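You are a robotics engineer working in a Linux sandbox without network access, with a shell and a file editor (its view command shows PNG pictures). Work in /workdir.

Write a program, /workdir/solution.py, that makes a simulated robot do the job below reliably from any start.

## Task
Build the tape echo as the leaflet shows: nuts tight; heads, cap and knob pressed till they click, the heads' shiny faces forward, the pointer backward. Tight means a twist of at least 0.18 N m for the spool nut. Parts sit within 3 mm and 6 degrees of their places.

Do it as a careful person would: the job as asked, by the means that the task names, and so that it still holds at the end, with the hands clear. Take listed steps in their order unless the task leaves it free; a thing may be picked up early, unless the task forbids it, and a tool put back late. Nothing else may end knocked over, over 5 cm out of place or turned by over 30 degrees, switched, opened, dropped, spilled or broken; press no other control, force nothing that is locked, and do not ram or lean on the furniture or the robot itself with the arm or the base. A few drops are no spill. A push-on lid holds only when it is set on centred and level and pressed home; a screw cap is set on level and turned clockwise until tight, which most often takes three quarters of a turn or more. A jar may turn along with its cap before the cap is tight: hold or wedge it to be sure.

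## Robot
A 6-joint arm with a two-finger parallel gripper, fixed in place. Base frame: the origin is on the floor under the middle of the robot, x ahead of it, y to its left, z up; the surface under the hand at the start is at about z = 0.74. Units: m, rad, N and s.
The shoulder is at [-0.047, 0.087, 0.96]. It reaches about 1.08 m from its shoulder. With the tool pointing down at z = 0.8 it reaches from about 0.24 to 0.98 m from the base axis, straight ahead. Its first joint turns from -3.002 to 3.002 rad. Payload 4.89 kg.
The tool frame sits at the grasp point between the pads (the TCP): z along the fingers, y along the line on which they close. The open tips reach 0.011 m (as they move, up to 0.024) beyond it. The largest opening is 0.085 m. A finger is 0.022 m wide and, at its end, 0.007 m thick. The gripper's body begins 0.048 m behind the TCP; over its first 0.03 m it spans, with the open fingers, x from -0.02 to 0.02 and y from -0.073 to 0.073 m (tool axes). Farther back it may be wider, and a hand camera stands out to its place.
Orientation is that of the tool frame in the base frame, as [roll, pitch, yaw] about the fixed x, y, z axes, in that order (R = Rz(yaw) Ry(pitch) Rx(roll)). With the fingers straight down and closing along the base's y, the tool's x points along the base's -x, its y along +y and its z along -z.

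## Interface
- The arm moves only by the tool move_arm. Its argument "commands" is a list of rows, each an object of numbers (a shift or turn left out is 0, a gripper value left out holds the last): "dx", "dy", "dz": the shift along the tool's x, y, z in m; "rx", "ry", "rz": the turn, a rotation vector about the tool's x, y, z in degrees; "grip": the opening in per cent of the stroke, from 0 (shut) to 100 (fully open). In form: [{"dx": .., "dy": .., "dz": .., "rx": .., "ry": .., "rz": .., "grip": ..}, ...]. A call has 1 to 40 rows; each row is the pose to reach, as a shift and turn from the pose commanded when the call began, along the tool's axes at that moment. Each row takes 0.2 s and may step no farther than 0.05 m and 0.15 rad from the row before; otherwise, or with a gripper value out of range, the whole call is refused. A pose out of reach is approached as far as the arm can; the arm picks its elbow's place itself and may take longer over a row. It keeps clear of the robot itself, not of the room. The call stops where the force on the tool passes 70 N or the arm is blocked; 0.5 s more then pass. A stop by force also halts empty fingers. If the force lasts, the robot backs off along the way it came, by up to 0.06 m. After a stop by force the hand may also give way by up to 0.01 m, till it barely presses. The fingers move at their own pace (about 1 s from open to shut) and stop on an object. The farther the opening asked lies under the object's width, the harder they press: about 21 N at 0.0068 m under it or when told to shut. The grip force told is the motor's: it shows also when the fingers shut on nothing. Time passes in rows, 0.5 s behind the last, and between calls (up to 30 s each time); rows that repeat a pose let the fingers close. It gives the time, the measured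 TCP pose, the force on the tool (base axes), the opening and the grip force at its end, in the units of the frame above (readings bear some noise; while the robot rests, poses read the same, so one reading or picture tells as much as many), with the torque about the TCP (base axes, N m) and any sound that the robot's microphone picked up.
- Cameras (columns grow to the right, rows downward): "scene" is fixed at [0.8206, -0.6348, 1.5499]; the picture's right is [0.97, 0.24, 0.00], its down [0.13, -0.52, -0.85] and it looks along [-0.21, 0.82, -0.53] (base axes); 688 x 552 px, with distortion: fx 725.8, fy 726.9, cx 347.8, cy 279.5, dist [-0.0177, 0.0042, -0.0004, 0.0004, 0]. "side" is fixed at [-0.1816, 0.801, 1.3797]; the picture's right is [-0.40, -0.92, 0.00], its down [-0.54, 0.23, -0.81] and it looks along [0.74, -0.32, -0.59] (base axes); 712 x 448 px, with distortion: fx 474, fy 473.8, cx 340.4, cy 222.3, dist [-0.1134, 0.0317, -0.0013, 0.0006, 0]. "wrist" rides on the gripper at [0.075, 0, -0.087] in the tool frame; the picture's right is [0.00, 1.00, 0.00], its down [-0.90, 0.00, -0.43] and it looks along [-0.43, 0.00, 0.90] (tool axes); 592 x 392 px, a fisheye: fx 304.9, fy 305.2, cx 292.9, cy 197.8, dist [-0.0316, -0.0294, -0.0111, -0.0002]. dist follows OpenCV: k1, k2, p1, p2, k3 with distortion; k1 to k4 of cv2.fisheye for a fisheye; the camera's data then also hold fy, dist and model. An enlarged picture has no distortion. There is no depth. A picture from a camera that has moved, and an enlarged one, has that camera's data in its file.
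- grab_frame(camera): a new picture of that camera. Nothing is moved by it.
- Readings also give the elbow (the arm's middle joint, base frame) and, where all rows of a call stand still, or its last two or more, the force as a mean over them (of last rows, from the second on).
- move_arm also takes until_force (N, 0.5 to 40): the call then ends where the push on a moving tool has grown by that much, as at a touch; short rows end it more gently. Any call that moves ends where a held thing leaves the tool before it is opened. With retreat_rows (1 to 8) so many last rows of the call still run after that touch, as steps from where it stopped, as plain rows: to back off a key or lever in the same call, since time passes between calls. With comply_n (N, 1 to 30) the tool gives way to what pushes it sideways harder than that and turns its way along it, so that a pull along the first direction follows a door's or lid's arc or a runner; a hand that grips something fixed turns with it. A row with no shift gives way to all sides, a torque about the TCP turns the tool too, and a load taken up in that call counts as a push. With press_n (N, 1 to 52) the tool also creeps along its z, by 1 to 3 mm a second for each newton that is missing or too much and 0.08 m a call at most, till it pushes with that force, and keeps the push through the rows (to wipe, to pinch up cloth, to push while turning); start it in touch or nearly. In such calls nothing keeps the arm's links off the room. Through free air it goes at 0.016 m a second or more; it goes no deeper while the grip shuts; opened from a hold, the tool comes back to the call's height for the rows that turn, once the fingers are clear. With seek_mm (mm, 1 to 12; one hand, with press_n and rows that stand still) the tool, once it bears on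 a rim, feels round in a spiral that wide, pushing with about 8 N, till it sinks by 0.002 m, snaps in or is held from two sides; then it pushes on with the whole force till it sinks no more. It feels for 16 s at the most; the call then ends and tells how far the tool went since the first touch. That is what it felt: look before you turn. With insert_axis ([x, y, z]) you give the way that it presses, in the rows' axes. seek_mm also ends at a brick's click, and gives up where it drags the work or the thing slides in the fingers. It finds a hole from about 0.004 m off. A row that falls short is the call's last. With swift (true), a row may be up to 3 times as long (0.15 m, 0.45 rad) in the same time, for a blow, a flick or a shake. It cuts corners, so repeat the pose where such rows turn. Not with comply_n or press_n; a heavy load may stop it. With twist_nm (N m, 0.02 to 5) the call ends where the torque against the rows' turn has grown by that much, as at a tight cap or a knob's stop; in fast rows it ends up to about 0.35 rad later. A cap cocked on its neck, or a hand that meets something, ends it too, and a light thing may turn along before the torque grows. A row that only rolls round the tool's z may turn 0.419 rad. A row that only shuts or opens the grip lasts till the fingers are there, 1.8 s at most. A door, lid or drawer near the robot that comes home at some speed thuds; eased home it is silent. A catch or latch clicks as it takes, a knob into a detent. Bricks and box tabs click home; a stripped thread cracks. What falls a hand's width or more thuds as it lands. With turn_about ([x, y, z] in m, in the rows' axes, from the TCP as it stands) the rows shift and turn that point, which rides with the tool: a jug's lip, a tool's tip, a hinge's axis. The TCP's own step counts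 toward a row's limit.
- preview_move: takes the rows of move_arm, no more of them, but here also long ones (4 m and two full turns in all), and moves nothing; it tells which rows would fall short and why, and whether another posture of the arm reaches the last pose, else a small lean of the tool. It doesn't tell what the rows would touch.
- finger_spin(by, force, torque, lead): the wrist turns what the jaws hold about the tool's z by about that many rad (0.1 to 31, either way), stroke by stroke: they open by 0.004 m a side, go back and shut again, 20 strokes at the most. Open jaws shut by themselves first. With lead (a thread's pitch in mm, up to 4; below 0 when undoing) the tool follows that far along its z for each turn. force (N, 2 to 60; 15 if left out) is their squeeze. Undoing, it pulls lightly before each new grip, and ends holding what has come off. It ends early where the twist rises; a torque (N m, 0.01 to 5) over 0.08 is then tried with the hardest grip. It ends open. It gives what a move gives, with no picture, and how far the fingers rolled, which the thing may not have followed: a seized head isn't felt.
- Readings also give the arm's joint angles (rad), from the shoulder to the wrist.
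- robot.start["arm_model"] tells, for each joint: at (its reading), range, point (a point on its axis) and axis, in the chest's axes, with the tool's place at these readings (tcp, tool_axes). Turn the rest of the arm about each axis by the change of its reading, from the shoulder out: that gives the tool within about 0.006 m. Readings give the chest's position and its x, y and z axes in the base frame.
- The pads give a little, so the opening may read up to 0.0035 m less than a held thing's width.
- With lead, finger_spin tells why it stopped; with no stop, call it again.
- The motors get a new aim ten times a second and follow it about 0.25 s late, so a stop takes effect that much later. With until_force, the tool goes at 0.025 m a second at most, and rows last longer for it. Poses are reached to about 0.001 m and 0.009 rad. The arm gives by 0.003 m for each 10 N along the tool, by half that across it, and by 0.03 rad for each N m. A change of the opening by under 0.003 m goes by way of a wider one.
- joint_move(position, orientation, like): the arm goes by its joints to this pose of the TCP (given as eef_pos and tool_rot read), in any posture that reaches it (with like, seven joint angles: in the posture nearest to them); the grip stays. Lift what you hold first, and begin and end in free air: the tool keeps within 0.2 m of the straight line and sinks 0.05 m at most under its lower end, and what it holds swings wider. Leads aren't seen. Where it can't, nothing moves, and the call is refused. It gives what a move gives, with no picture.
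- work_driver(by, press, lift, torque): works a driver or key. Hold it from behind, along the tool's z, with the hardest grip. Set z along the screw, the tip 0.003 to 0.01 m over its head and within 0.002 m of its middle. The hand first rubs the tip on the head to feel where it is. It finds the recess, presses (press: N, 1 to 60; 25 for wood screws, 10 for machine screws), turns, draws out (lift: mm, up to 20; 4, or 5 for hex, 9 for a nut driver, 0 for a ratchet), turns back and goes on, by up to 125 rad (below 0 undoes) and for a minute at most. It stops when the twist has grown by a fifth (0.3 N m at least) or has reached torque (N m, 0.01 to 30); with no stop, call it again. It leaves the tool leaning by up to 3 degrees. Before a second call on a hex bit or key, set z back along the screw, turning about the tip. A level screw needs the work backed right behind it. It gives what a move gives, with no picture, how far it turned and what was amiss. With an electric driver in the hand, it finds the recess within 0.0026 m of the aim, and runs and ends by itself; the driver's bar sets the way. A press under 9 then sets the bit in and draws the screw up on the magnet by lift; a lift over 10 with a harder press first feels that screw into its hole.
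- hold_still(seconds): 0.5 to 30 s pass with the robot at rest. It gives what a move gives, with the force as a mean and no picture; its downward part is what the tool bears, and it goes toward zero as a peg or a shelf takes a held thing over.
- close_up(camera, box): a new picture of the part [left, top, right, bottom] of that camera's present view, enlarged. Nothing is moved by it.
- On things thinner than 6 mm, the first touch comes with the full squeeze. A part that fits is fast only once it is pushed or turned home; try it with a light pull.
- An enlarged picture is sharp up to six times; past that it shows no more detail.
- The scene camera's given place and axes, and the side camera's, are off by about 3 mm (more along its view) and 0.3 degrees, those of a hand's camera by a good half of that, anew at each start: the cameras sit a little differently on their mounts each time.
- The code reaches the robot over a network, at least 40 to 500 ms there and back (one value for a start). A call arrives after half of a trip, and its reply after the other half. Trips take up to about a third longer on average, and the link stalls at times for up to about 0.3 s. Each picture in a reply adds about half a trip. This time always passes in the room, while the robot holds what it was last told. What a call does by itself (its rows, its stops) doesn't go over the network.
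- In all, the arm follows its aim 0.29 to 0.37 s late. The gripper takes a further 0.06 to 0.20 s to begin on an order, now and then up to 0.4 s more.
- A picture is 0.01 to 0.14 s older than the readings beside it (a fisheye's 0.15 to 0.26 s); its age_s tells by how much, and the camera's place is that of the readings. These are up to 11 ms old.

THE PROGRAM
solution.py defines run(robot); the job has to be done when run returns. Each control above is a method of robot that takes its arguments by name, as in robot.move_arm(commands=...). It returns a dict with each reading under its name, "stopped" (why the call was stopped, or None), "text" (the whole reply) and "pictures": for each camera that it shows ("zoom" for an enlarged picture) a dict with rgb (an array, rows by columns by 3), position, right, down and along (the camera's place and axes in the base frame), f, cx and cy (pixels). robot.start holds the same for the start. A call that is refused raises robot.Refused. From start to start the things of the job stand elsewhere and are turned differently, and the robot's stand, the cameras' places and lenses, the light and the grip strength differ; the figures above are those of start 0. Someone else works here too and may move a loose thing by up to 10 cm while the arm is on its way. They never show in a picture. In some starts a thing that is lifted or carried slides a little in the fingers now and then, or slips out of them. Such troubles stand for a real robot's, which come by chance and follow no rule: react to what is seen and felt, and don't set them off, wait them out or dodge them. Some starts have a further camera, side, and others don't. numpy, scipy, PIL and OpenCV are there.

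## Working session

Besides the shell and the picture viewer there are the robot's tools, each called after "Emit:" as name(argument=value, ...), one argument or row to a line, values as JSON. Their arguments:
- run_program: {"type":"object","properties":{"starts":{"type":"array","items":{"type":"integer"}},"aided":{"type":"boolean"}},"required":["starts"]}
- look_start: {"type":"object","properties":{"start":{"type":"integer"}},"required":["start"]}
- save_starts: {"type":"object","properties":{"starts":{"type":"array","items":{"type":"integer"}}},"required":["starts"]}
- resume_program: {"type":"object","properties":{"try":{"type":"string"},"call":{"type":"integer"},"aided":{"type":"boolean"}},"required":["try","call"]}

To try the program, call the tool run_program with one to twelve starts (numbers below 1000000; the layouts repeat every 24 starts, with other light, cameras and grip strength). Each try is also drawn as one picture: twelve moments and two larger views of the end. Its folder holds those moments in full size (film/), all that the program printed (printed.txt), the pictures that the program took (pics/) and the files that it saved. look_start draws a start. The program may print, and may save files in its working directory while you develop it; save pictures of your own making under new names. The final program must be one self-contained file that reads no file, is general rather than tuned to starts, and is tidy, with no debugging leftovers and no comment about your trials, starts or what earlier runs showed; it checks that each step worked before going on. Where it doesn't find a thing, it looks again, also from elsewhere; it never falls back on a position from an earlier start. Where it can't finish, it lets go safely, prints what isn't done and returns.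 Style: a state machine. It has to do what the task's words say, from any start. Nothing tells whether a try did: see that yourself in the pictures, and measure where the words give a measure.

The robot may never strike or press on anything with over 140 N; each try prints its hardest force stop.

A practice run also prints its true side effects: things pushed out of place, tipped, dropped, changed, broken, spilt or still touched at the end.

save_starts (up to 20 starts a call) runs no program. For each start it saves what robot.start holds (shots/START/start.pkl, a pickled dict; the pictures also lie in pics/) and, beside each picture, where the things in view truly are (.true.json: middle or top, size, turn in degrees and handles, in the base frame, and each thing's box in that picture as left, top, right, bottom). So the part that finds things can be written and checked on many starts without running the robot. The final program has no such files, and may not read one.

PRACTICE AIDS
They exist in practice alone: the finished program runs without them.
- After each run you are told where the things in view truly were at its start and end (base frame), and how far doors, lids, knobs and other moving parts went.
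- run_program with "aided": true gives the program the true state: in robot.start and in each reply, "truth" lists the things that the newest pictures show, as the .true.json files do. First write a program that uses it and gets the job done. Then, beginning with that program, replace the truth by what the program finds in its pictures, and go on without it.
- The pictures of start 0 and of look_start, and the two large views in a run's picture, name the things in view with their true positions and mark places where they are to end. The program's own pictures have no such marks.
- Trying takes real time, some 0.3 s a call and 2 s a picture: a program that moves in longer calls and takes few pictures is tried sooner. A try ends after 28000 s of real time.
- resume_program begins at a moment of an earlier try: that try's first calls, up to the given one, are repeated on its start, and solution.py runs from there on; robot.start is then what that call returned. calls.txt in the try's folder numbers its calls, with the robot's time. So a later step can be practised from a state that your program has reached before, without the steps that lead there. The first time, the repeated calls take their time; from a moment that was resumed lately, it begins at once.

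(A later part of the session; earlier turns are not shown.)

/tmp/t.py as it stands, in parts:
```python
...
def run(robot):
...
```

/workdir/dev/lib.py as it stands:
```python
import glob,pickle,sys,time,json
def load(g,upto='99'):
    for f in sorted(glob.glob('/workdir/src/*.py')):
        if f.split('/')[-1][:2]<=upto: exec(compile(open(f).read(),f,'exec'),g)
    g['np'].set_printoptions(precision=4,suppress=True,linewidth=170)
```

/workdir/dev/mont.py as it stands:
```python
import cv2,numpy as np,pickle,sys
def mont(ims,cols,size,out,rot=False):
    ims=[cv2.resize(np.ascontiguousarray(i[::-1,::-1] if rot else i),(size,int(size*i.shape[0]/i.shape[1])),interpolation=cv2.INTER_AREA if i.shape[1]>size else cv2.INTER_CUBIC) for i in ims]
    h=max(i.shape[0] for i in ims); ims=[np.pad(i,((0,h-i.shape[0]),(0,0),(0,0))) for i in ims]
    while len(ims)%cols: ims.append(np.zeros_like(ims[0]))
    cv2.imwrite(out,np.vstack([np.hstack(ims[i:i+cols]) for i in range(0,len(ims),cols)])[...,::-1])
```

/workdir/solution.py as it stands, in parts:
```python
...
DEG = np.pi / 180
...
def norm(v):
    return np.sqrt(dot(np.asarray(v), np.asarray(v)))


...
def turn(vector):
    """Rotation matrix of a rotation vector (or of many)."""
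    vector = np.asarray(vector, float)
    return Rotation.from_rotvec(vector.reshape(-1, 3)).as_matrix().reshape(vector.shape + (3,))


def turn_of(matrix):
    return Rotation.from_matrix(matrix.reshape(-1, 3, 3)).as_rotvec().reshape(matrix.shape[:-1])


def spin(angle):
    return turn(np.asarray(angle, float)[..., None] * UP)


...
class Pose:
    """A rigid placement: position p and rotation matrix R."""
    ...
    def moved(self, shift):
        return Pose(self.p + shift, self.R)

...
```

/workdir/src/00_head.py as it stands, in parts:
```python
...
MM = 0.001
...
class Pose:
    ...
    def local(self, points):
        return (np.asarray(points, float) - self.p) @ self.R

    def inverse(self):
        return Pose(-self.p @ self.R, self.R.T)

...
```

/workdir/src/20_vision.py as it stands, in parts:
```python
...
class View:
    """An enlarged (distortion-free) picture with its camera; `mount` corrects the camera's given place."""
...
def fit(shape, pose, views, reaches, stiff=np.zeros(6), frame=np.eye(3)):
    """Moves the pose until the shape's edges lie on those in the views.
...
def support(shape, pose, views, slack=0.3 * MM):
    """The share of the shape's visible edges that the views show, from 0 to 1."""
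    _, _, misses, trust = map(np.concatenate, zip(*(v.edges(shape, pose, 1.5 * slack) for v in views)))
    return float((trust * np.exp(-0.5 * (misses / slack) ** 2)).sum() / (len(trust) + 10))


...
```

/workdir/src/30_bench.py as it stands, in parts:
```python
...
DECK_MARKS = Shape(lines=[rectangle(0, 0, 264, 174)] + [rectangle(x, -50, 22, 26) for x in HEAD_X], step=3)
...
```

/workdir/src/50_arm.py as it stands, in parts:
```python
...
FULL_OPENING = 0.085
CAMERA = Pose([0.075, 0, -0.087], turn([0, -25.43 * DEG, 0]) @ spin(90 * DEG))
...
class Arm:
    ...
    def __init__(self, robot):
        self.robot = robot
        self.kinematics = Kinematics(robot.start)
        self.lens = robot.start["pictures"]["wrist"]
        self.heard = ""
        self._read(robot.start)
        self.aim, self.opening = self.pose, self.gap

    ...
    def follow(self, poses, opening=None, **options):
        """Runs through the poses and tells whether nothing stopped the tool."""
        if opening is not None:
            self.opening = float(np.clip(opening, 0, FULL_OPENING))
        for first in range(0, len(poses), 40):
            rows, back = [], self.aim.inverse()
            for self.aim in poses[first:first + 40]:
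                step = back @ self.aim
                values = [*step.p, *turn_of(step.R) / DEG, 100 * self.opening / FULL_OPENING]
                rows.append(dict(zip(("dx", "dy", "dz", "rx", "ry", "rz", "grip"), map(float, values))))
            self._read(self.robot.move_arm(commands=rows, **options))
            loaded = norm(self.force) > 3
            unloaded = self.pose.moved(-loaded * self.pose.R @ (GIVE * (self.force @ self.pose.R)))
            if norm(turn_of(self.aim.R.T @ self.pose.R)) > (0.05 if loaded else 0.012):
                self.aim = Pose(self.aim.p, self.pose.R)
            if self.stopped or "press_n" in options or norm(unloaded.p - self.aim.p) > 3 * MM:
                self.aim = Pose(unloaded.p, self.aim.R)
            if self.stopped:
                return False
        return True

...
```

```bash
cd /workdir; python3 - <<'EOF'
s=open('/workdir/src/50_arm.py').read()
s=s.replace("self.pose.moved(-loaded * self.pose.R @","self.pose.moved(loaded * -self.pose.R @")
s=s.replace("self.aim, self.opening = self.pose, self.gap","self.aim, self.opening = self.pose, FULL_OPENING")
s=s.replace("100 * self.opening / FULL_OPENING]","self.opening / FULL_OPENING * 100]")
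open('/workdir/src/50_arm.py','w').write(s)
EOF
cat src/[0-6]*.py /tmp/t.py > solution.py
cat > /tmp/m.py <<'EOF'
import pickle,time,os,json
os.chdir('/tmp')
exec(open('/workdir/solution.py').read())
D=pickle.load(open('/workdir/dev/decks.pkl','rb'))
s=14
find_deck=lambda v:Pose(D[s][0],spin(D[s][1]))
class Rb:
    start=pickle.load(open(f'/workdir/shots/{s}/start.pkl','rb')); start['truth']=json.load(open(f'/workdir/shots/{s}/pics/000_scene.true.json'))['things']
    pose=Pose(start['eef_pos'],Rotation.from_euler('xyz',start['tool_rot']).as_matrix())
    def move_arm(s,commands,**k):
        last=Pose(); assert 0<len(commands)<=40
        for c in commands:
            p=Pose([c['dx'],c['dy'],c['dz']],turn(np.array([c['rx'],c['ry'],c['rz']])*DEG)); assert 0<=c['grip']<=100
            assert norm(p.p-last.p)<=.05 and norm(turn_of(last.R.T@p.R))<=.15; last=p
        s.pose=s.pose@last
        return dict(s.start,eef_pos=s.pose.p,tool_rot=Rotation.from_matrix(s.pose.R).as_euler('xyz'))
    def close_up(s,camera,box):
        c=s.pose@CAMERA; json.dumps(box)
        return dict(pictures=dict(zoom=dict(rgb=np.zeros((592,592,3),'u1'),position=c.p,right=c.R[:,0],down=c.R[:,1],along=c.R[:,2],f=800,cx=296,cy=500)))
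    def grab_frame(s,camera): return s.start
run(Rb())
EOF
python3 /tmp/m.py
```

```text
first [0. 0. 0.]
[-0. -0. -0.] [ 0.  0. -0.] [0.746  0.4349 0.802 ] [0.0, 0.0, 0.0, 0.0, 0.0, 0.0]
15 2
```

Emit:
run_program(
  starts=[0,14,20,2],
  aided=true,
)

```text
start 0: the program ran to its end; ended at 150 s after 80 calls; force stops 0; side effects: none; picture: runs/014_start0/film.png
truly, at the start (base frame, m): head cover middle [0.418, 0.792, 0.761], turned 128.0 degrees; guide roller middle [0.898, 0.355, 0.76], turned 162.0 degrees; guide roller middle [0.816, 0.348, 0.76], turned -138.0 degrees; guide roller middle [0.663, 0.212, 0.748], turned -50.0 degrees; capstan sleeve middle [0.809, 0.173, 0.749], turned -30.0 degrees; pinch roller middle [0.733, 0.338, 0.76], turned -165.0 degrees; full spool middle [0.269, 0.676, 0.755], turned -151.0 degrees; empty spool middle [0.781, 0.414, 0.758], turned -45.0 degrees; erase head middle [0.593, 0.346, 0.756], turned 100.0 degrees; record head middle [0.504, 0.73, 0.762], turned 126.0 degrees; play head middle [0.499, 0.824, 0.75], turned -133.0 degrees; roller cap middle [0.837, 0.265, 0.759], turned 133.0 degrees; spool nut middle [0.535, 0.786, 0.746], turned -25.0 degrees; spool nut middle [0.528, 0.284, 0.746], turned -64.0 degrees; speed knob middle [0.878, 0.293, 0.761], turned 48.0 degrees
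truly, at the end (base frame, m): head cover middle [0.418, 0.792, 0.761], turned 128.0 degrees; guide roller middle [0.898, 0.355, 0.76], turned 162.0 degrees; guide roller middle [0.816, 0.348, 0.76], turned -138.0 degrees; guide roller middle [0.663, 0.212, 0.748], turned -50.0 degrees; capstan sleeve middle [0.809, 0.173, 0.749], turned -30.0 degrees; pinch roller middle [0.733, 0.338, 0.76], turned -165.0 degrees; full spool middle [0.269, 0.676, 0.755], turned -151.0 degrees; empty spool middle [0.781, 0.414, 0.758], turned -45.0 degrees; erase head middle [0.593, 0.346, 0.756], turned 100.0 degrees; record head middle [0.504, 0.73, 0.762], turned 126.0 degrees; play head middle [0.499, 0.824, 0.75], turned -133.0 degrees; roller cap middle [0.837, 0.265, 0.759], turned 133.0 degrees; spool nut middle [0.535, 0.786, 0.746], turned -25.0 degrees; spool nut middle [0.528, 0.284, 0.746], turned -64.0 degrees; speed knob middle [0.878, 0.293, 0.761], turned 48.0 degrees; shirt basket middle [0.87, 0.205, 0.502], turned -45.0 degrees
truly, parts that move: sliding door slides from 0 (shut) to 970 (open) mm: 970 at the start, 970 to 970 on the way, 970 at the end
first [ 4.9  3.8 -1.8]
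[ 2.  -0.7 -0.7] [ 0.3 -0.3  1.8] [0.6045 0.5049 0.8021] [0.76, 0.56, 0.7, 0.6, 0.73, 0.68]
15 209

start 14: the program ran to its end; ended at 104 s after 76 calls; force stops 0; side effects: none; picture: runs/014_start14/film.png
truly, at the start (base frame, m): head cover middle [0.448, 0.629, 0.761], turned 60.0 degrees; guide roller middle [0.639, 0.371, 0.748], turned 87.0 degrees; guide roller middle [1.007, 0.147, 0.748], turned 166.0 degrees; guide roller middle [0.837, 0.231, 0.76], turned -74.0 degrees; capstan sleeve middle [1.078, 0.229, 0.749], turned -148.0 degrees; pinch roller middle [0.958, 0.066, 0.748], turned -81.0 degrees; full spool middle [0.622, 0.574, 0.758], turned 160.0 degrees; empty spool middle [0.899, 0.313, 0.758], turned -24.0 degrees; erase head middle [0.625, 0.757, 0.75], turned -38.0 degrees; record head middle [0.623, 0.326, 0.75], turned 31.0 degrees; play head middle [0.554, 0.61, 0.762], turned 2.0 degrees; roller cap middle [0.731, 0.259, 0.747], turned -76.0 degrees; spool nut middle [0.554, 0.718, 0.758], turned -19.0 degrees; spool nut middle [0.931, 0.136, 0.758], turned -106.0 degrees; speed knob middle [0.844, 0.171, 0.755], turned 47.0 degrees
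truly, at the end (base frame, m): head cover middle [0.448, 0.629, 0.761], turned 60.0 degrees; guide roller middle [0.639, 0.371, 0.748], turned 87.0 degrees; guide roller middle [1.007, 0.147, 0.748], turned 166.0 degrees; guide roller middle [0.837, 0.231, 0.76], turned -74.0 degrees; capstan sleeve middle [1.078, 0.229, 0.749], turned -148.0 degrees; pinch roller middle [0.958, 0.066, 0.748], turned -81.0 degrees; full spool middle [0.622, 0.574, 0.758], turned 160.0 degrees; empty spool middle [0.899, 0.313, 0.758], turned -24.0 degrees; erase head middle [0.625, 0.757, 0.75], turned -38.0 degrees; record head middle [0.623, 0.326, 0.75], turned 31.0 degrees; play head middle [0.554, 0.61, 0.762], turned 2.0 degrees; roller cap middle [0.731, 0.259, 0.747], turned -76.0 degrees; spool nut middle [0.554, 0.718, 0.758], turned -19.0 degrees; spool nut middle [0.931, 0.136, 0.758], turned -106.0 degrees; speed knob middle [0.844, 0.171, 0.755], turned 47.0 degrees; tape echo deck middle [0.746, 0.435, 0.793], turned -45.0 degrees
truly, parts that move: sliding door slides from 0 (shut) to 970 (open) mm: 970 at the start, 970 to 970 on the way, 970 at the end
first [ 6.4  4.4 -2.8]
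[ 0.7 -0.4  1.8] [ 2.2 -2.3 -1.1] [0.7464 0.4342 0.8011] [0.48, 0.59, 0.58, 0.7, 0.85, 0.66]
15 173

start 20: the program ran to its end; ended at 88 s after 80 calls; force stops 0; side effects: none; picture: runs/014_start20/film.png
truly, at the start (base frame, m): head cover middle [0.78, 0.15, 0.766], turned -90.0 degrees; guide roller middle [0.923, -0.469, 0.75], turned 87.0 degrees; guide roller middle [0.774, -0.37, 0.76], turned -8.0 degrees; guide roller middle [0.69, -0.417, 0.76], turned -81.0 degrees; capstan sleeve middle [0.641, -0.388, 0.749], turned 79.0 degrees; pinch roller middle [0.814, -0.521, 0.748], turned 49.0 degrees; full spool middle [0.953, 0.17, 0.746], turned 59.0 degrees; empty spool middle [0.872, -0.403, 0.758], turned 96.0 degrees; erase head middle [0.652, -0.191, 0.75], turned -136.0 degrees; record head middle [0.652, -0.108, 0.751], turned -91.0 degrees; play head middle [0.704, 0.186, 0.762], turned -49.0 degrees; roller cap middle [0.789, -0.457, 0.759], turned -133.0 degrees; spool nut middle [0.591, -0.132, 0.746], turned 31.0 degrees; spool nut middle [0.589, -0.533, 0.746], turned 47.0 degrees; speed knob middle [0.652, -0.344, 0.749], turned -98.0 degrees; tape echo deck middle [0.785, -0.12, 0.793], turned -90.0 degrees
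truly, at the end (base frame, m): head cover middle [0.78, 0.15, 0.766], turned -90.0 degrees; guide roller middle [0.923, -0.469, 0.75], turned 87.0 degrees; guide roller middle [0.774, -0.37, 0.76], turned -8.0 degrees; guide roller middle [0.69, -0.417, 0.76], turned -81.0 degrees; capstan sleeve middle [0.641, -0.388, 0.749], turned 79.0 degrees; pinch roller middle [0.814, -0.521, 0.748], turned 49.0 degrees; full spool middle [0.953, 0.17, 0.746], turned 59.0 degrees; empty spool middle [0.872, -0.403, 0.758], turned 96.0 degrees; erase head middle [0.652, -0.191, 0.75], turned -136.0 degrees; record head middle [0.652, -0.108, 0.751], turned -91.0 degrees; play head middle [0.704, 0.186, 0.762], turned -49.0 degrees; roller cap middle [0.789, -0.457, 0.759], turned -133.0 degrees; spool nut middle [0.591, -0.132, 0.746], turned 31.0 degrees; spool nut middle [0.589, -0.533, 0.746], turned 47.0 degrees; speed knob middle [0.652, -0.344, 0.749], turned -98.0 degrees; shirt basket middle [0.76, -0.52, 0.502], turned -90.0 degrees
truly, parts that move: sliding door slides from 0 (shut) to 970 (open) mm: 970 at the start, 970 to 970 on the way, 970 at the end
first [-0.4  8.4 -2.6]
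[0.4 0.6 1.8] [ 0.7 -4.   0.7] [ 0.7855 -0.1201  0.8006] [0.61, 0.59, 0.59, 0.67, 0.68, 0.65]
15 170

start 2: the program ran to its end; ended at 150 s after 80 calls; force stops 0; side effects: none; picture: runs/014_start2/film.png
truly, at the start (base frame, m): head cover middle [0.503, 0.779, 0.761], turned 81.0 degrees; guide roller middle [0.958, 0.317, 0.748], turned -58.0 degrees; guide roller middle [0.851, 0.134, 0.748], turned 4.0 degrees; guide roller middle [0.85, 0.188, 0.76], turned -40.0 degrees; capstan sleeve middle [0.72, 0.212, 0.748], turned -47.0 degrees; pinch roller middle [0.942, 0.195, 0.748], turned 56.0 degrees; full spool middle [0.548, 0.647, 0.758], turned -45.0 degrees; empty spool middle [0.823, 0.3, 0.758], turned -44.0 degrees; erase head middle [0.387, 0.654, 0.762], turned -143.0 degrees; record head middle [0.561, 0.363, 0.75], turned 93.0 degrees; play head middle [0.52, 0.588, 0.762], turned 99.0 degrees; roller cap middle [0.53, 0.407, 0.747], turned -16.0 degrees; spool nut middle [0.268, 0.487, 0.746], turned 23.0 degrees; spool nut middle [0.743, 0.141, 0.746], turned 82.0 degrees; speed knob middle [0.973, 0.25, 0.753], turned -145.0 degrees
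truly, at the end (base frame, m): head cover middle [0.503, 0.779, 0.761], turned 81.0 degrees; guide roller middle [0.958, 0.317, 0.748], turned -58.0 degrees; guide roller middle [0.851, 0.134, 0.748], turned 4.0 degrees; guide roller middle [0.85, 0.188, 0.76], turned -40.0 degrees; capstan sleeve middle [0.72, 0.212, 0.748], turned -47.0 degrees; pinch roller middle [0.942, 0.195, 0.748], turned 56.0 degrees; full spool middle [0.548, 0.647, 0.758], turned -45.0 degrees; empty spool middle [0.823, 0.3, 0.758], turned -44.0 degrees; erase head middle [0.387, 0.654, 0.762], turned -143.0 degrees; record head middle [0.561, 0.363, 0.75], turned 93.0 degrees; play head middle [0.52, 0.588, 0.762], turned 99.0 degrees; roller cap middle [0.53, 0.407, 0.747], turned -16.0 degrees; spool nut middle [0.268, 0.487, 0.746], turned 23.0 degrees; spool nut middle [0.743, 0.141, 0.746], turned 82.0 degrees; speed knob middle [0.973, 0.25, 0.753], turned -145.0 degrees; tape echo deck middle [0.64, 0.47, 0.793], turned -45.0 degrees
truly, parts that move: sliding door slides from 0 (shut) to 970 (open) mm: 970 at the start, 970 to 970 on the way, 970 at the end; iron heat dial turns from 0 (shut) to 270 (open) degrees: 0 at the start, 0 to 0 on the way, 0 at the end
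first [-7.3 -5.6 -7.1]
[ 1.2 -2.7 -0.6] [-1.6  1.1 -1.6] [0.6402 0.4705 0.8013] [0.86, 0.66, 0.61, 0.68, 0.75, 0.68]
15 216
```

```bash
cd /workdir; cat > dev/data.py <<'EOF'
def load_run(d):
    rec=pickle.load(open(d+'/log.pkl','rb'))
    rec['deck']=Pose(*rec['deck']); rec['mount']=Pose(*rec['mount'])
    for p in rec['pics']: p['rgb']=cv2.imdecode(p['rgb'],cv2.IMREAD_UNCHANGED)
    return rec
EOF
python3 - <<'EOF'
import sys;sys.path.insert(0,'/workdir/dev')
from lib import *; load(globals(),'60'); exec(open('/workdir/dev/data.py').read())
from mont import mont
ims=[]
for s,idx in ((14,(0,2,3,6,9,12)),(20,(3,4,6,7,10,12))):
    r=load_run(f'/workdir/runs/014_start{s}'); P=[p for p in r['pics'] if p['tag']=='survey']; print(P[0]['rgb'].shape,P[0]['f'])
    ims+=[P[i]['rgb'] for i in idx]
mont(ims,4,480,'/workdir/pics/a.png')
EOF
```

```text
(592, 592, 3) 638.7
(592, 592, 3) 636.7
```

View /workdir/pics/a.png

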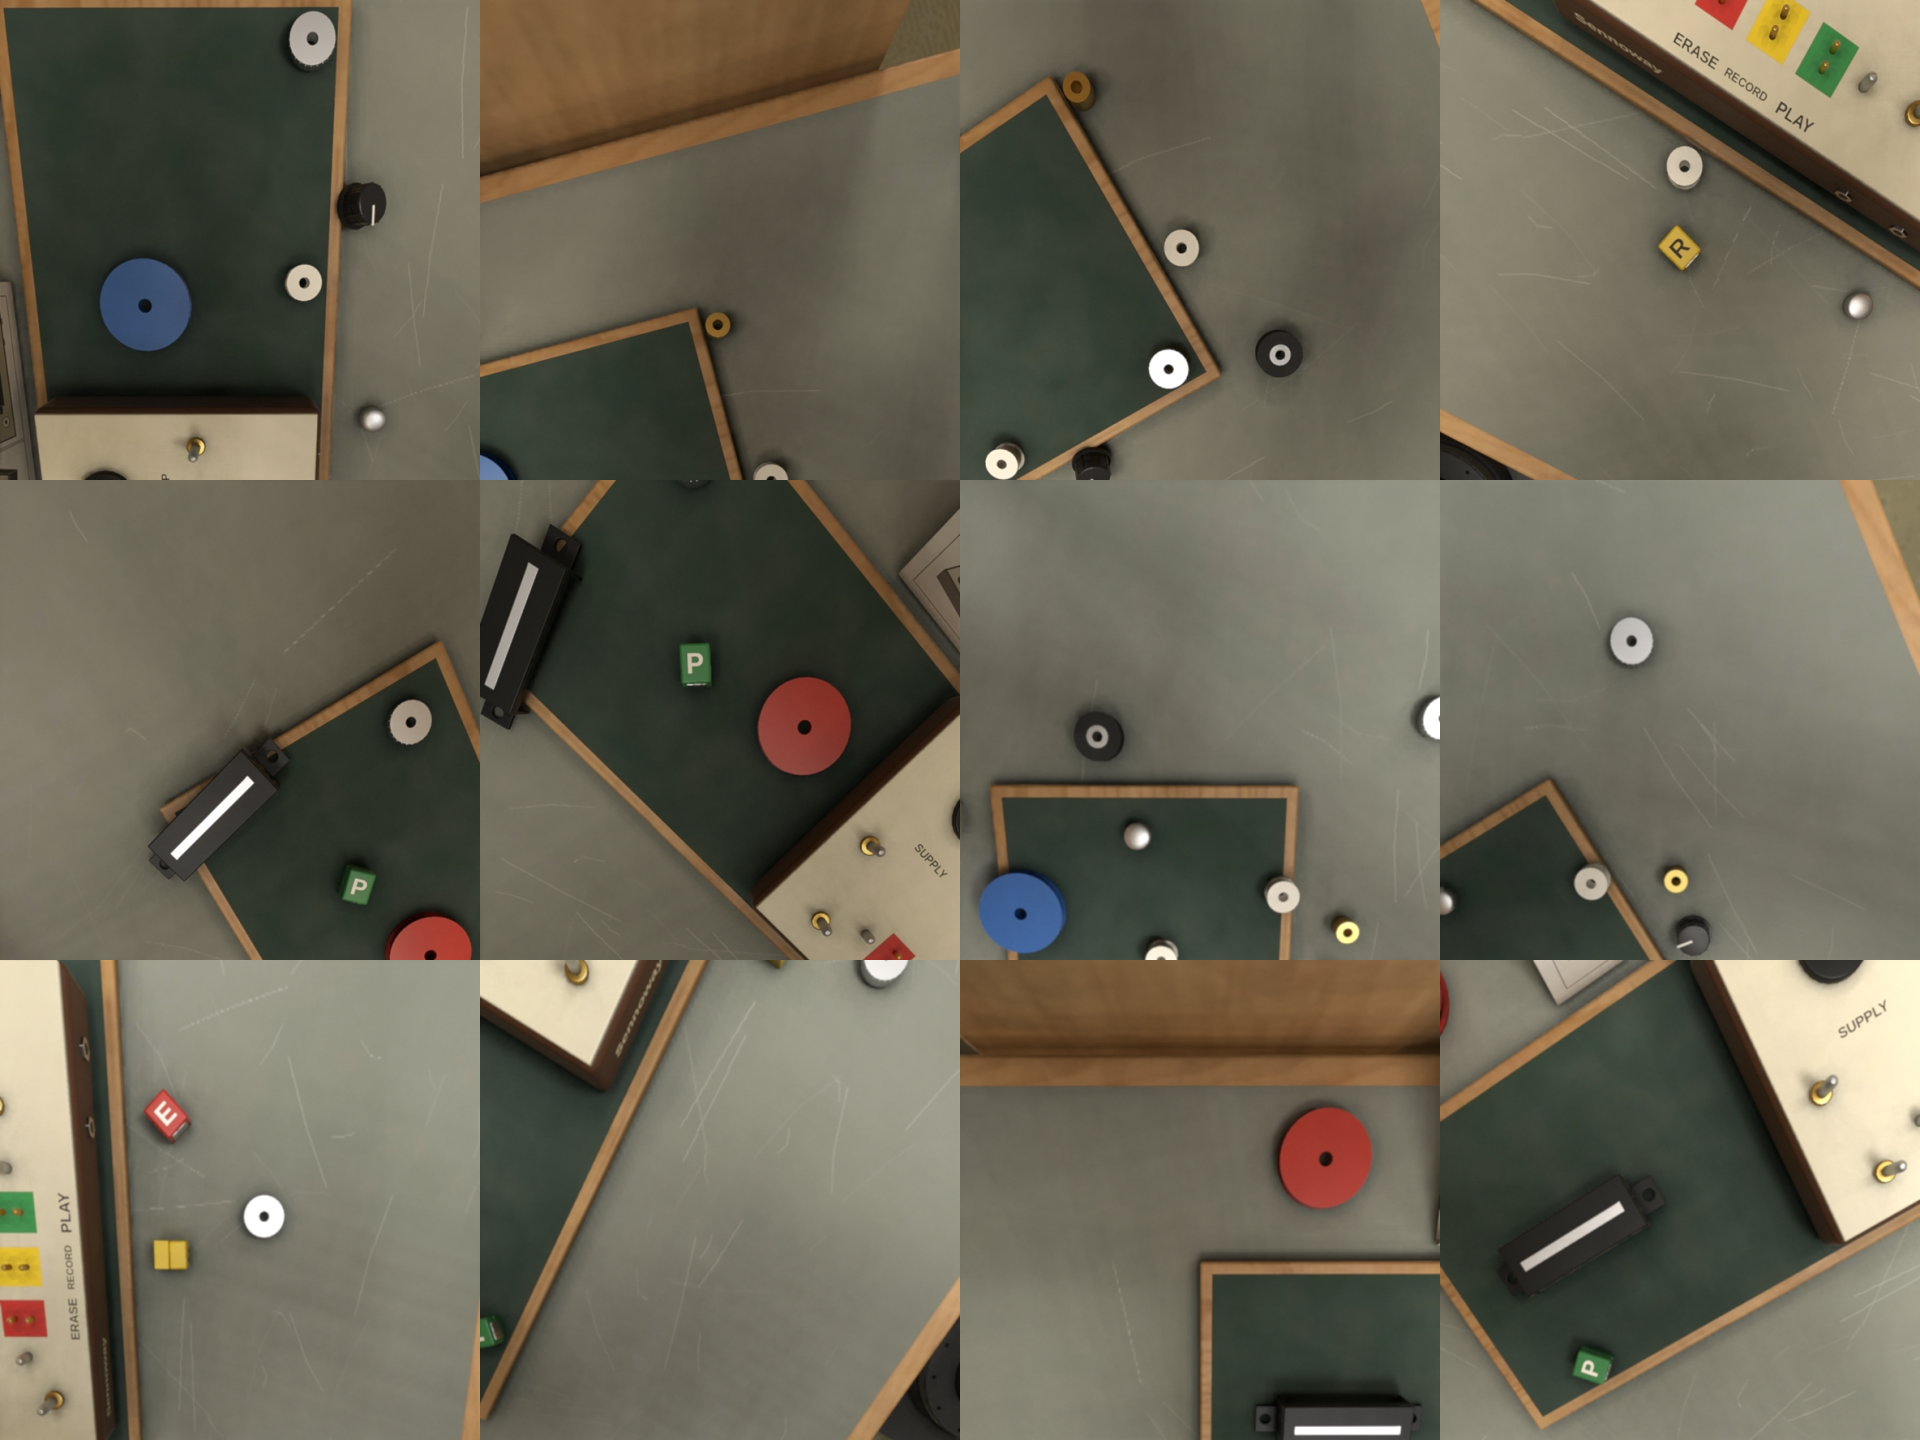

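Emit:
run_program(
  starts=[1,5,6,9,12,15,17,23],
  aided=true,
)

```text
start 1: the program ran to its end; ended at 130 s after 80 calls; force stops 0; side effects: none; picture: runs/015_start1/film.png
truly, at the start (base frame, m): head cover middle [0.375, 0.728, 0.766], turned -45.0 degrees; guide roller middle [0.845, 0.442, 0.748], turned -145.0 degrees; guide roller middle [0.897, 0.424, 0.748], turned 57.0 degrees; guide roller middle [0.583, 0.354, 0.748], turned 178.0 degrees; capstan sleeve middle [0.524, 0.409, 0.749], turned 32.0 degrees; pinch roller middle [0.784, 0.344, 0.76], turned 4.0 degrees; full spool middle [0.464, 0.809, 0.755], turned 25.0 degrees; empty spool middle [0.655, 0.195, 0.746], turned -85.0 degrees; erase head middle [0.248, 0.739, 0.762], turned -40.0 degrees; record head middle [0.394, 0.853, 0.762], turned 101.0 degrees; play head middle [0.449, 0.428, 0.75], turned -44.0 degrees; roller cap middle [0.877, 0.268, 0.749], turned 31.0 degrees; spool nut middle [0.368, 0.799, 0.758], turned -34.0 degrees; spool nut middle [0.789, 0.433, 0.758], turned 21.0 degrees; speed knob middle [0.857, 0.382, 0.761], turned 87.0 degrees; tape echo deck middle [0.569, 0.541, 0.793], turned -45.0 degrees
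truly, at the end (base frame, m): head cover middle [0.375, 0.728, 0.766], turned -45.0 degrees; guide roller middle [0.845, 0.442, 0.748], turned -145.0 degrees; guide roller middle [0.897, 0.424, 0.748], turned 57.0 degrees; guide roller middle [0.583, 0.354, 0.748], turned 178.0 degrees; capstan sleeve middle [0.524, 0.409, 0.749], turned 32.0 degrees; pinch roller middle [0.784, 0.344, 0.76], turned 4.0 degrees; full spool middle [0.464, 0.809, 0.755], turned 25.0 degrees; empty spool middle [0.655, 0.195, 0.746], turned -85.0 degrees; erase head middle [0.248, 0.739, 0.762], turned -40.0 degrees; record head middle [0.394, 0.853, 0.762], turned 101.0 degrees; play head middle [0.449, 0.428, 0.75], turned -44.0 degrees; roller cap middle [0.877, 0.268, 0.749], turned 31.0 degrees; spool nut middle [0.368, 0.799, 0.758], turned -34.0 degrees; spool nut middle [0.789, 0.433, 0.758], turned 21.0 degrees; speed knob middle [0.857, 0.382, 0.761], turned 87.0 degrees; tape echo deck middle [0.569, 0.541, 0.793], turned -45.0 degrees
truly, parts that move: sliding door slides from 0 (shut) to 970 (open) mm: 970 at the start, 970 to 970 on the way, 970 at the end
first [ 5.4  4.7 -1.9]
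[-2.3 -0.4 -0.2] [1.6 2.9 0.1] [0.57   0.5402 0.8018] [0.83, 0.57, 0.56, 0.71, 0.63, 0.62]
15 208

start 5: the program ran to its end; ended at 102 s after 80 calls; force stops 0; side effects: none; picture: runs/015_start5/film.png
truly, at the start (base frame, m): head cover middle [0.41, 0.693, 0.766], turned -45.0 degrees; guide roller middle [0.852, 0.32, 0.76], turned 119.0 degrees; guide roller middle [0.895, 0.205, 0.748], turned 80.0 degrees; guide roller middle [0.794, 0.292, 0.76], turned -135.0 degrees; capstan sleeve middle [0.923, 0.272, 0.749], turned 4.0 degrees; pinch roller middle [0.916, 0.354, 0.756], turned -69.0 degrees; full spool middle [0.412, 0.851, 0.755], turned 170.0 degrees; empty spool middle [0.658, 0.26, 0.746], turned 136.0 degrees; erase head middle [0.323, 0.745, 0.762], turned 46.0 degrees; record head middle [0.531, 0.811, 0.75], turned -139.0 degrees; play head middle [0.532, 0.387, 0.75], turned 36.0 degrees; roller cap middle [0.743, 0.24, 0.759], turned -161.0 degrees; spool nut middle [0.325, 0.638, 0.758], turned -105.0 degrees; spool nut middle [0.532, 0.32, 0.746], turned 66.0 degrees; speed knob middle [0.684, 0.202, 0.749], turned -128.0 degrees; tape echo deck middle [0.605, 0.506, 0.793], turned -45.0 degrees
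truly, at the end (base frame, m): head cover middle [0.41, 0.693, 0.766], turned -45.0 degrees; guide roller middle [0.852, 0.32, 0.76], turned 119.0 degrees; guide roller middle [0.895, 0.205, 0.748], turned 80.0 degrees; guide roller middle [0.794, 0.292, 0.76], turned -135.0 degrees; capstan sleeve middle [0.923, 0.272, 0.749], turned 4.0 degrees; pinch roller middle [0.916, 0.354, 0.756], turned -69.0 degrees; full spool middle [0.412, 0.851, 0.755], turned 170.0 degrees; empty spool middle [0.658, 0.26, 0.746], turned 136.0 degrees; record head middle [0.531, 0.811, 0.75], turned -139.0 degrees; play head middle [0.532, 0.387, 0.75], turned 36.0 degrees; roller cap middle [0.743, 0.24, 0.759], turned -161.0 degrees; spool nut middle [0.325, 0.638, 0.758], turned -105.0 degrees; spool nut middle [0.532, 0.32, 0.746], turned 66.0 degrees; speed knob middle [0.684, 0.202, 0.749], turned -128.0 degrees; shirt basket middle [0.87, 0.205, 0.502], turned -45.0 degrees; tape echo deck middle [0.605, 0.506, 0.793], turned -45.0 degrees
truly, parts that move: sliding door slides from 0 (shut) to 970 (open) mm: 970 at the start, 970 to 970 on the way, 970 at the end
first [-5.8  3.1  1.4]
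[-1.8 -1.4  2.9] [-1.   2.7  2.8] [0.6056 0.5058 0.7999] [0.72, 0.57, 0.34, 0.62, 0.88, 0.61]
15 193

start 6: the program ran to its end; ended at 104 s after 76 calls; force stops 0; side effects: none; picture: runs/015_start6/film.png
truly, at the start (base frame, m): head cover middle [0.545, 0.84, 0.761], turned 93.0 degrees; guide roller middle [0.832, 0.252, 0.76], turned -66.0 degrees; guide roller middle [0.986, 0.361, 0.748], turned 29.0 degrees; guide roller middle [0.77, 0.231, 0.75], turned 137.0 degrees; capstan sleeve middle [0.87, 0.272, 0.761], turned 90.0 degrees; pinch roller middle [0.602, 0.34, 0.748], turned 9.0 degrees; full spool middle [0.583, 0.682, 0.758], turned -45.0 degrees; empty spool middle [0.968, 0.228, 0.746], turned -82.0 degrees; erase head middle [0.354, 0.594, 0.75], turned 69.0 degrees; record head middle [0.424, 0.762, 0.762], turned 13.0 degrees; play head middle [0.389, 0.625, 0.75], turned -133.0 degrees; roller cap middle [0.6, 0.411, 0.747], turned -166.0 degrees; spool nut middle [0.392, 0.694, 0.758], turned 63.0 degrees; spool nut middle [0.639, 0.282, 0.746], turned 123.0 degrees; speed knob middle [0.92, 0.149, 0.749], turned -15.0 degrees
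truly, at the end (base frame, m): head cover middle [0.545, 0.84, 0.761], turned 93.0 degrees; guide roller middle [0.832, 0.252, 0.76], turned -66.0 degrees; guide roller middle [0.986, 0.361, 0.748], turned 29.0 degrees; guide roller middle [0.77, 0.231, 0.75], turned 137.0 degrees; capstan sleeve middle [0.87, 0.272, 0.761], turned 90.0 degrees; pinch roller middle [0.602, 0.34, 0.748], turned 9.0 degrees; full spool middle [0.583, 0.682, 0.758], turned -45.0 degrees; empty spool middle [0.968, 0.228, 0.746], turned -82.0 degrees; erase head middle [0.354, 0.594, 0.75], turned 69.0 degrees; record head middle [0.424, 0.762, 0.762], turned 13.0 degrees; play head middle [0.389, 0.625, 0.75], turned -133.0 degrees; roller cap middle [0.6, 0.411, 0.747], turned -166.0 degrees; spool nut middle [0.392, 0.694, 0.758], turned 63.0 degrees; spool nut middle [0.639, 0.282, 0.746], turned 123.0 degrees; speed knob middle [0.92, 0.149, 0.749], turned -15.0 degrees; tape echo deck middle [0.675, 0.506, 0.793], turned -45.0 degrees
truly, parts that move: sliding door slides from 0 (shut) to 970 (open) mm: 970 at the start, 970 to 970 on the way, 970 at the end
first [ 3.2  1.7 -8.6]
[-0.4  1.1 -1.7] [ 0.9 -2.  -0.6] [0.6745 0.5047 0.8006] [0.42, 0.63, 0.71, 0.52, 0.81, 0.62]
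15 162

start 9: the program ran to its end; ended at 112 s after 76 calls; force stops 0; side effects: none; picture: runs/015_start9/film.png
truly, at the start (base frame, m): head cover middle [0.481, 0.552, 0.766], turned -45.0 degrees; guide roller middle [0.958, 0.297, 0.748], turned -170.0 degrees; guide roller middle [0.689, 0.162, 0.75], turned -74.0 degrees; guide roller middle [0.785, 0.197, 0.76], turned -78.0 degrees; capstan sleeve middle [0.976, 0.208, 0.761], turned 10.0 degrees; pinch roller middle [0.851, 0.162, 0.76], turned -3.0 degrees; full spool middle [0.583, 0.541, 0.758], turned -45.0 degrees; empty spool middle [0.883, 0.226, 0.758], turned -58.0 degrees; erase head middle [0.629, 0.21, 0.75], turned -176.0 degrees; record head middle [0.396, 0.51, 0.762], turned -89.0 degrees; play head middle [0.346, 0.522, 0.75], turned -160.0 degrees; roller cap middle [0.753, 0.09, 0.747], turned -170.0 degrees; spool nut middle [0.504, 0.616, 0.758], turned 56.0 degrees; spool nut middle [0.95, 0.073, 0.746], turned 43.0 degrees; speed knob middle [0.908, 0.029, 0.749], turned 39.0 degrees
truly, at the end (base frame, m): head cover middle [0.481, 0.552, 0.766], turned -45.0 degrees; guide roller middle [0.958, 0.297, 0.748], turned -170.0 degrees; guide roller middle [0.689, 0.162, 0.75], turned -74.0 degrees; guide roller middle [0.785, 0.197, 0.76], turned -78.0 degrees; capstan sleeve middle [0.976, 0.208, 0.761], turned 10.0 degrees; pinch roller middle [0.851, 0.162, 0.76], turned -3.0 degrees; full spool middle [0.583, 0.541, 0.758], turned -45.0 degrees; empty spool middle [0.883, 0.226, 0.758], turned -58.0 degrees; erase head middle [0.629, 0.21, 0.75], turned -176.0 degrees; record head middle [0.396, 0.51, 0.762], turned -89.0 degrees; play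 head middle [0.346, 0.522, 0.75], turned -160.0 degrees; roller cap middle [0.753, 0.09, 0.747], turned -170.0 degrees; spool nut middle [0.504, 0.616, 0.758], turned 56.0 degrees; spool nut middle [0.95, 0.073, 0.746], turned 43.0 degrees; speed knob middle [0.908, 0.029, 0.749], turned 39.0 degrees; tape echo deck middle [0.675, 0.364, 0.793], turned -45.0 degrees
truly, parts that move: sliding door slides from 0 (shut) to 970 (open) mm: 970 at the start, 970 to 970 on the way, 970 at the end
first [ 0.3  4.3 -3.6]
[2.  0.3 1.4] [ 1.5  0.1 -2.1] [0.6756 0.365  0.8018] [0.88, 0.64, 0.62, 0.66, 0.78, 0.66]
15 168

start 12: the program ran to its end; ended at 108 s after 80 calls; force stops 0; side effects: none; picture: runs/015_start12/film.png
truly, at the start (base frame, m): head cover middle [0.279, 0.672, 0.754], turned -60.0 degrees; guide roller middle [0.865, 0.427, 0.748], turned 169.0 degrees; guide roller middle [0.634, 0.262, 0.748], turned 33.0 degrees; guide roller middle [0.929, 0.278, 0.75], turned 25.0 degrees; capstan sleeve middle [0.824, 0.157, 0.749], turned -116.0 degrees; pinch roller middle [0.665, 0.32, 0.76], turned -108.0 degrees; full spool middle [0.421, 0.786, 0.758], turned -67.0 degrees; empty spool middle [0.814, 0.384, 0.758], turned 150.0 degrees; erase head middle [0.505, 0.665, 0.762], turned 11.0 degrees; record head middle [0.285, 0.745, 0.749], turned 76.0 degrees; play head middle [0.457, 0.638, 0.762], turned 132.0 degrees; roller cap middle [0.897, 0.327, 0.759], turned -1.0 degrees; spool nut middle [0.473, 0.725, 0.758], turned -177.0 degrees; spool nut middle [0.876, 0.225, 0.746], turned -121.0 degrees; speed knob middle [0.767, 0.245, 0.761], turned -135.0 degrees
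truly, at the end (base frame, m): head cover middle [0.279, 0.672, 0.754], turned -60.0 degrees; guide roller middle [0.865, 0.427, 0.748], turned 169.0 degrees; guide roller middle [0.634, 0.262, 0.748], turned 33.0 degrees; guide roller middle [0.929, 0.278, 0.75], turned 25.0 degrees; capstan sleeve middle [0.824, 0.157, 0.749], turned -116.0 degrees; pinch roller middle [0.665, 0.32, 0.76], turned -108.0 degrees; full spool middle [0.421, 0.786, 0.758], turned -67.0 degrees; empty spool middle [0.814, 0.384, 0.758], turned 150.0 degrees; erase head middle [0.505, 0.665, 0.762], turned 11.0 degrees; record head middle [0.285, 0.745, 0.749], turned 76.0 degrees; play head middle [0.457, 0.638, 0.762], turned 132.0 degrees; roller cap middle [0.897, 0.327, 0.759], turned -1.0 degrees; spool nut middle [0.473, 0.725, 0.758], turned -177.0 degrees; spool nut middle [0.876, 0.225, 0.746], turned -121.0 degrees; speed knob middle [0.767, 0.245, 0.761], turned -135.0 degrees; tape echo deck middle [0.605, 0.506, 0.793], turned -45.0 degrees
truly, parts that move: sliding door slides from 0 (shut) to 970 (open) mm: 970 at the start, 970 to 970 on the way, 970 at the end
first [ 4.   5.5 -6.1]
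[-2.2 -1.4  1. ] [2.3 6.6 2.6] [0.6054 0.5042 0.7997] [0.85, 0.64, 0.62, 0.45, 0.39, 0.69]
15 170

start 15: the program ran to its end; ended at 107 s after 76 calls; force stops 0; side effects: none; picture: runs/015_start15/film.png
truly, at the start (base frame, m): head cover middle [0.31, 0.653, 0.761], turned 4.0 degrees; guide roller middle [0.93, 0.173, 0.748], turned -8.0 degrees; guide roller middle [0.537, 0.397, 0.748], turned 18.0 degrees; guide roller middle [0.595, 0.339, 0.748], turned 152.0 degrees; capstan sleeve middle [0.727, 0.266, 0.761], turned 29.0 degrees; pinch roller middle [0.95, 0.339, 0.748], turned 90.0 degrees; full spool middle [0.548, 0.647, 0.758], turned -45.0 degrees; empty spool middle [0.813, 0.288, 0.758], turned 71.0 degrees; erase head middle [0.567, 0.304, 0.75], turned -132.0 degrees; record head middle [0.491, 0.75, 0.762], turned 31.0 degrees; play head middle [0.358, 0.742, 0.751], turned -130.0 degrees; roller cap middle [0.938, 0.274, 0.759], turned -110.0 degrees; spool nut middle [0.514, 0.8, 0.746], turned -75.0 degrees; spool nut middle [0.864, 0.185, 0.758], turned -119.0 degrees; speed knob middle [0.661, 0.244, 0.749], turned 109.0 degrees; tape echo deck middle [0.64, 0.47, 0.793], turned -45.0 degrees
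truly, at the end (base frame, m): head cover middle [0.31, 0.653, 0.761], turned 4.0 degrees; guide roller middle [0.93, 0.173, 0.748], turned -8.0 degrees; guide roller middle [0.537, 0.397, 0.748], turned 18.0 degrees; guide roller middle [0.595, 0.339, 0.748], turned 152.0 degrees; capstan sleeve middle [0.727, 0.266, 0.761], turned 29.0 degrees; pinch roller middle [0.95, 0.339, 0.748], turned 90.0 degrees; full spool middle [0.548, 0.647, 0.758], turned -45.0 degrees; empty spool middle [0.813, 0.288, 0.758], turned 71.0 degrees; erase head middle [0.567, 0.304, 0.75], turned -132.0 degrees; record head middle [0.491, 0.75, 0.762], turned 31.0 degrees; play head middle [0.358, 0.742, 0.751], turned -130.0 degrees; roller cap middle [0.938, 0.274, 0.759], turned -110.0 degrees; spool nut middle [0.514, 0.8, 0.746], turned -75.0 degrees; spool nut middle [0.864, 0.185, 0.758], turned -119.0 degrees; speed knob middle [0.661, 0.244, 0.749], turned 109.0 degrees; tape echo deck middle [0.64, 0.47, 0.793], turned -45.0 degrees
truly, parts that move: sliding door slides from 0 (shut) to 970 (open) mm: 970 at the start, 970 to 970 on the way, 970 at the end
first [-10.6  -3.   -2.7]
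[-1.4 -0.3  5.9] [ 1.3  1.8 -4.8] [0.6393 0.4708 0.8009] [0.84, 0.58, 0.67, 0.55, 0.66, 0.67]
15 189

start 17: the program ran to its end; ended at 110 s after 76 calls; force stops 0; side effects: none; picture: runs/015_start17/film.png
truly, at the start (base frame, m): head cover middle [0.421, 0.673, 0.761], turned 148.0 degrees; guide roller middle [0.979, 0.247, 0.76], turned 131.0 degrees; guide roller middle [0.84, 0.078, 0.748], turned -140.0 degrees; guide roller middle [0.869, 0.309, 0.76], turned 162.0 degrees; capstan sleeve middle [0.961, 0.121, 0.749], turned 40.0 degrees; pinch roller middle [0.986, 0.319, 0.748], turned -112.0 degrees; full spool middle [0.535, 0.774, 0.746], turned 126.0 degrees; empty spool middle [0.691, 0.185, 0.746], turned 72.0 degrees; erase head middle [0.484, 0.718, 0.762], turned -165.0 degrees; record head middle [0.35, 0.662, 0.749], turned -156.0 degrees; play head middle [0.532, 0.651, 0.762], turned 54.0 degrees; roller cap middle [0.933, 0.258, 0.759], turned -5.0 degrees; spool nut middle [0.375, 0.588, 0.758], turned 168.0 degrees; spool nut middle [0.895, 0.112, 0.746], turned -29.0 degrees; speed knob middle [0.764, 0.122, 0.749], turned -156.0 degrees
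truly, at the end (base frame, m): head cover middle [0.421, 0.673, 0.761], turned 148.0 degrees; guide roller middle [0.979, 0.247, 0.76], turned 131.0 degrees; guide roller middle [0.84, 0.078, 0.748], turned -140.0 degrees; guide roller middle [0.869, 0.309, 0.76], turned 162.0 degrees; capstan sleeve middle [0.961, 0.121, 0.749], turned 40.0 degrees; pinch roller middle [0.986, 0.319, 0.748], turned -112.0 degrees; full spool middle [0.535, 0.774, 0.746], turned 126.0 degrees; empty spool middle [0.691, 0.185, 0.746], turned 72.0 degrees; erase head middle [0.484, 0.718, 0.762], turned -165.0 degrees; record head middle [0.35, 0.662, 0.749], turned -156.0 degrees; play head middle [0.532, 0.651, 0.762], turned 54.0 degrees; roller cap middle [0.933, 0.258, 0.759], turned -5.0 degrees; spool nut middle [0.375, 0.588, 0.758], turned 168.0 degrees; spool nut middle [0.895, 0.112, 0.746], turned -29.0 degrees; speed knob middle [0.764, 0.122, 0.749], turned -156.0 degrees; tape echo deck middle [0.675, 0.435, 0.793], turned -45.0 degrees
truly, parts that move: sliding door slides from 0 (shut) to 970 (open) mm: 970 at the start, 970 to 970 on the way, 970 at the end; iron heat dial turns from 0 (shut) to 270 (open) degrees: 0 at the start, 0 to 0 on the way, 0 at the end
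first [-1.6  6.7 -0.3]
[-0.6  0.   4.5] [ 1.9 -2.3  3. ] [0.6747 0.4354 0.8005] [0.81, 0.58, 0.57, 0.73, 0.84, 0.66]
15 191

start 23: the program ran to its end; ended at 114 s after 76 calls; force stops 0; side effects: none; picture: runs/015_start23/film.png
truly, at the start (base frame, m): head cover middle [0.571, 0.687, 0.766], turned -79.0 degrees; guide roller middle [0.793, 0.168, 0.748], turned -49.0 degrees; guide roller middle [0.763, 0.248, 0.748], turned 49.0 degrees; guide roller middle [0.832, 0.135, 0.748], turned 139.0 degrees; capstan sleeve middle [0.924, 0.378, 0.761], turned -154.0 degrees; pinch roller middle [1.027, 0.269, 0.76], turned -157.0 degrees; full spool middle [0.61, 0.571, 0.758], turned 139.0 degrees; empty spool middle [0.808, 0.044, 0.746], turned -30.0 degrees; erase head middle [0.673, 0.318, 0.75], turned -22.0 degrees; record head middle [0.465, 0.612, 0.762], turned -176.0 degrees; play head middle [0.633, 0.354, 0.75], turned 170.0 degrees; roller cap middle [0.946, 0.115, 0.759], turned -62.0 degrees; spool nut middle [0.395, 0.481, 0.746], turned 18.0 degrees; spool nut middle [1.081, 0.23, 0.749], turned 6.0 degrees; speed knob middle [0.952, 0.25, 0.761], turned -128.0 degrees; tape echo deck middle [0.746, 0.435, 0.793], turned -45.0 degrees
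truly, at the end (base frame, m): head cover middle [0.571, 0.687, 0.766], turned -79.0 degrees; guide roller middle [0.793, 0.168, 0.748], turned -49.0 degrees; guide roller middle [0.763, 0.248, 0.748], turned 49.0 degrees; guide roller middle [0.832, 0.135, 0.748], turned 139.0 degrees; capstan sleeve middle [0.924, 0.378, 0.761], turned -154.0 degrees; pinch roller middle [1.027, 0.269, 0.76], turned -157.0 degrees; full spool middle [0.61, 0.571, 0.758], turned 139.0 degrees; empty spool middle [0.808, 0.044, 0.746], turned -30.0 degrees; erase head middle [0.673, 0.318, 0.75], turned -22.0 degrees; record head middle [0.465, 0.612, 0.762], turned -176.0 degrees; play head middle [0.633, 0.354, 0.75], turned 170.0 degrees; roller cap middle [0.946, 0.115, 0.759], turned -62.0 degrees; spool nut middle [0.395, 0.481, 0.746], turned 18.0 degrees; spool nut middle [1.081, 0.23, 0.749], turned 6.0 degrees; speed knob middle [0.952, 0.25, 0.761], turned -128.0 degrees; tape echo leaflet middle [0.867, 0.555, 0.888], turned -45.0 degrees
truly, parts that move: sliding door slides from 0 (shut) to 970 (open) mm: 970 at the start, 970 to 970 on the way, 970 at the end
first [-9.   3.7  1.9]
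[ 0.7 -2.3  5.3] [ 3.6 -4.7 -2.6] [0.7456 0.4345 0.8016] [0.85, 0.54, 0.44, 0.6, 0.88, 0.62]
15 173
```

```bash
cd /workdir; cat > /tmp/m.py <<'EOF'
import sys;sys.path.insert(0,'/workdir/dev')
from lib import *; load(globals(),'60'); exec(open('/workdir/dev/data.py').read())
for d in sorted(glob.glob('/workdir/runs/01[45]_*')):
    r=load_run(d); V=[View(p,r['mount']) for p in r['pics'] if p['tag']=='deck']; P=[p for p in r['pics'] if p['tag']=='deck']
    T=[float(l.split()[1].rstrip('s:')) if 0 else l for l in open(d+'/calls.txt').read().split('\n')[1:5]]
    s=''
    for v,p in zip(V,P):
        ps=fit(DECK_MARKS,r['deck'],[v],np.array([2,1.5,1,.6,.5,.5])*MM,np.array([0,0,0,1e3,1e3,0])); 
        tool=v.given@CAMERA.inverse()
        s+=' %s%.2f'%((r['deck'].local(ps.p)*1000).round(1),support(DECK_MARKS,ps,[v]))
    print(d[-7:],round(P[0]['age_s'],2),s)
print(T)
EOF
python3 /tmp/m.py; head -8 runs/015_start5/calls.txt | cut -c1-150
```

```text
_start0 0.16  [ 0.  -0.1  0.3]0.80 [ 0.6  0.7 -1. ]0.70 [-0.3 -0.1  0.5]0.67 [-0.1  0.4 -0.6]0.75 [-0.5  0.  -0.2]0.82 [-0.1 -0.1 -0.1]0.69
start14 0.23  [ 1.3  0.  -0.2]0.84 [ 0.9  0.7 -0.6]0.71 [-0.3 -0.5  0.5]0.76 [ 0.   0.4 -0.5]0.79 [-0.1  0.   0.1]0.87 [-0.5  0.1 -0.5]0.67
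_start2 0.22  [-0.   0.   0.1]0.87 [ 1.   0.4 -0.5]0.75 [-0.6 -1.   1.5]0.76 [ 0.1 -0.3 -0.2]0.80 [ 0.2 -0.1  0.9]0.88 [-1.   0.3 -0.9]0.75
start20 0.18  [ 0.  -0.6  0.3]0.69 [ 0.4 -0.3 -1.3]0.66 [ 0.4 -0.1  0.1]0.67 [ 0.3  0.1 -0.1]0.73 [0.  0.  0.8]0.81 [-0.1  0.1 -0.3]0.66
_start1 0.24  [-0.  -0.1  0.3]0.84 [0.2 0.  0.2]0.63 [-0.9 -0.7  1.4]0.72 [-0.1 -0.1 -0.1]0.73 [-0.5 -0.   0.3]0.86 [-0.2 -0.2 -0.7]0.77
start12 0.24  [ 0.1 -0.  -0. ]0.89 [-0.4  0.2  0.3]0.76 [-0.6 -0.8  1.7]0.74 [-1.7 -0.1  0.1]0.70 [-1.2  0.   0.2]0.90 [-0.1 -0.  -0.2]0.76
start15 0.16  [-0.1  0.  -0. ]0.85 [ 1.9 -0.2 -1.1]0.71 [-0.3 -0.3  1.1]0.71 [ 0.5  0.2 -0.6]0.71 [-0.6 -0.1 -0.1]0.86 [-0.1  0.2 -0.4]0.70
start17 0.16  [-0.  -0.1  0.2]0.81 [ 0.5 -0.2 -0.9]0.74 [-0.4 -0.7  1.1]0.68 [ 0.2 -0.1  0.2]0.74 [0.1 0.  0.1]0.85 [-0.   0.   0.2]0.67
start23 0.23  [-0.  -0.   0.1]0.85 [ 0.7 -0.5 -1.6]0.74 [ 0.  -0.5  1.2]0.79 [ 0.5  0.2 -0.3]0.78 [ 0.1 -0.1  0.3]0.88 [-1.2 -0.1 -0.7]0.68
_start5 0.16  [ 0.2 -0.   0.5]0.83 [ 0.3 -0.3 -1.1]0.70 [-0.4 -1.5  1.2]0.73 [-0.   0.3  0. ]0.74 [ 0.  -0.   0.1]0.88 [-0.7 -0.3 -0.9]0.71
_start6 0.2  [ 1.3  0.1 -0.8]0.87 [ 1.4  0.4 -0.7]0.74 [-0.4 -0.6  1.3]0.74 [-0.5  0.3 -0.8]0.77 [ 0.5 -0.1  0.5]0.88 [-1.3  0.2 -0.9]0.72
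_start9 0.17  [-0.1 -0.   0. ]0.89 [ 0.5  0.3 -0.6]0.75 [-0.5 -0.8  1.6]0.77 [ 0.1 -0.6  0.1]0.76 [ 0.5 -0.3  0.8]0.90 [-0.8  0.3 -0.7]0.74
['2 4.0 s move_arm', '3 4.2 s close_up', '4 8.6 s move_arm', '5 8.8 s close_up']
1 0.2 s close_up
2 2.4 s move_arm
3 2.5 s close_up
4 5.8 s move_arm
5 6.0 s close_up
6 8.1 s move_arm
7 8.2 s close_up
8 10.4 s move_arm
```

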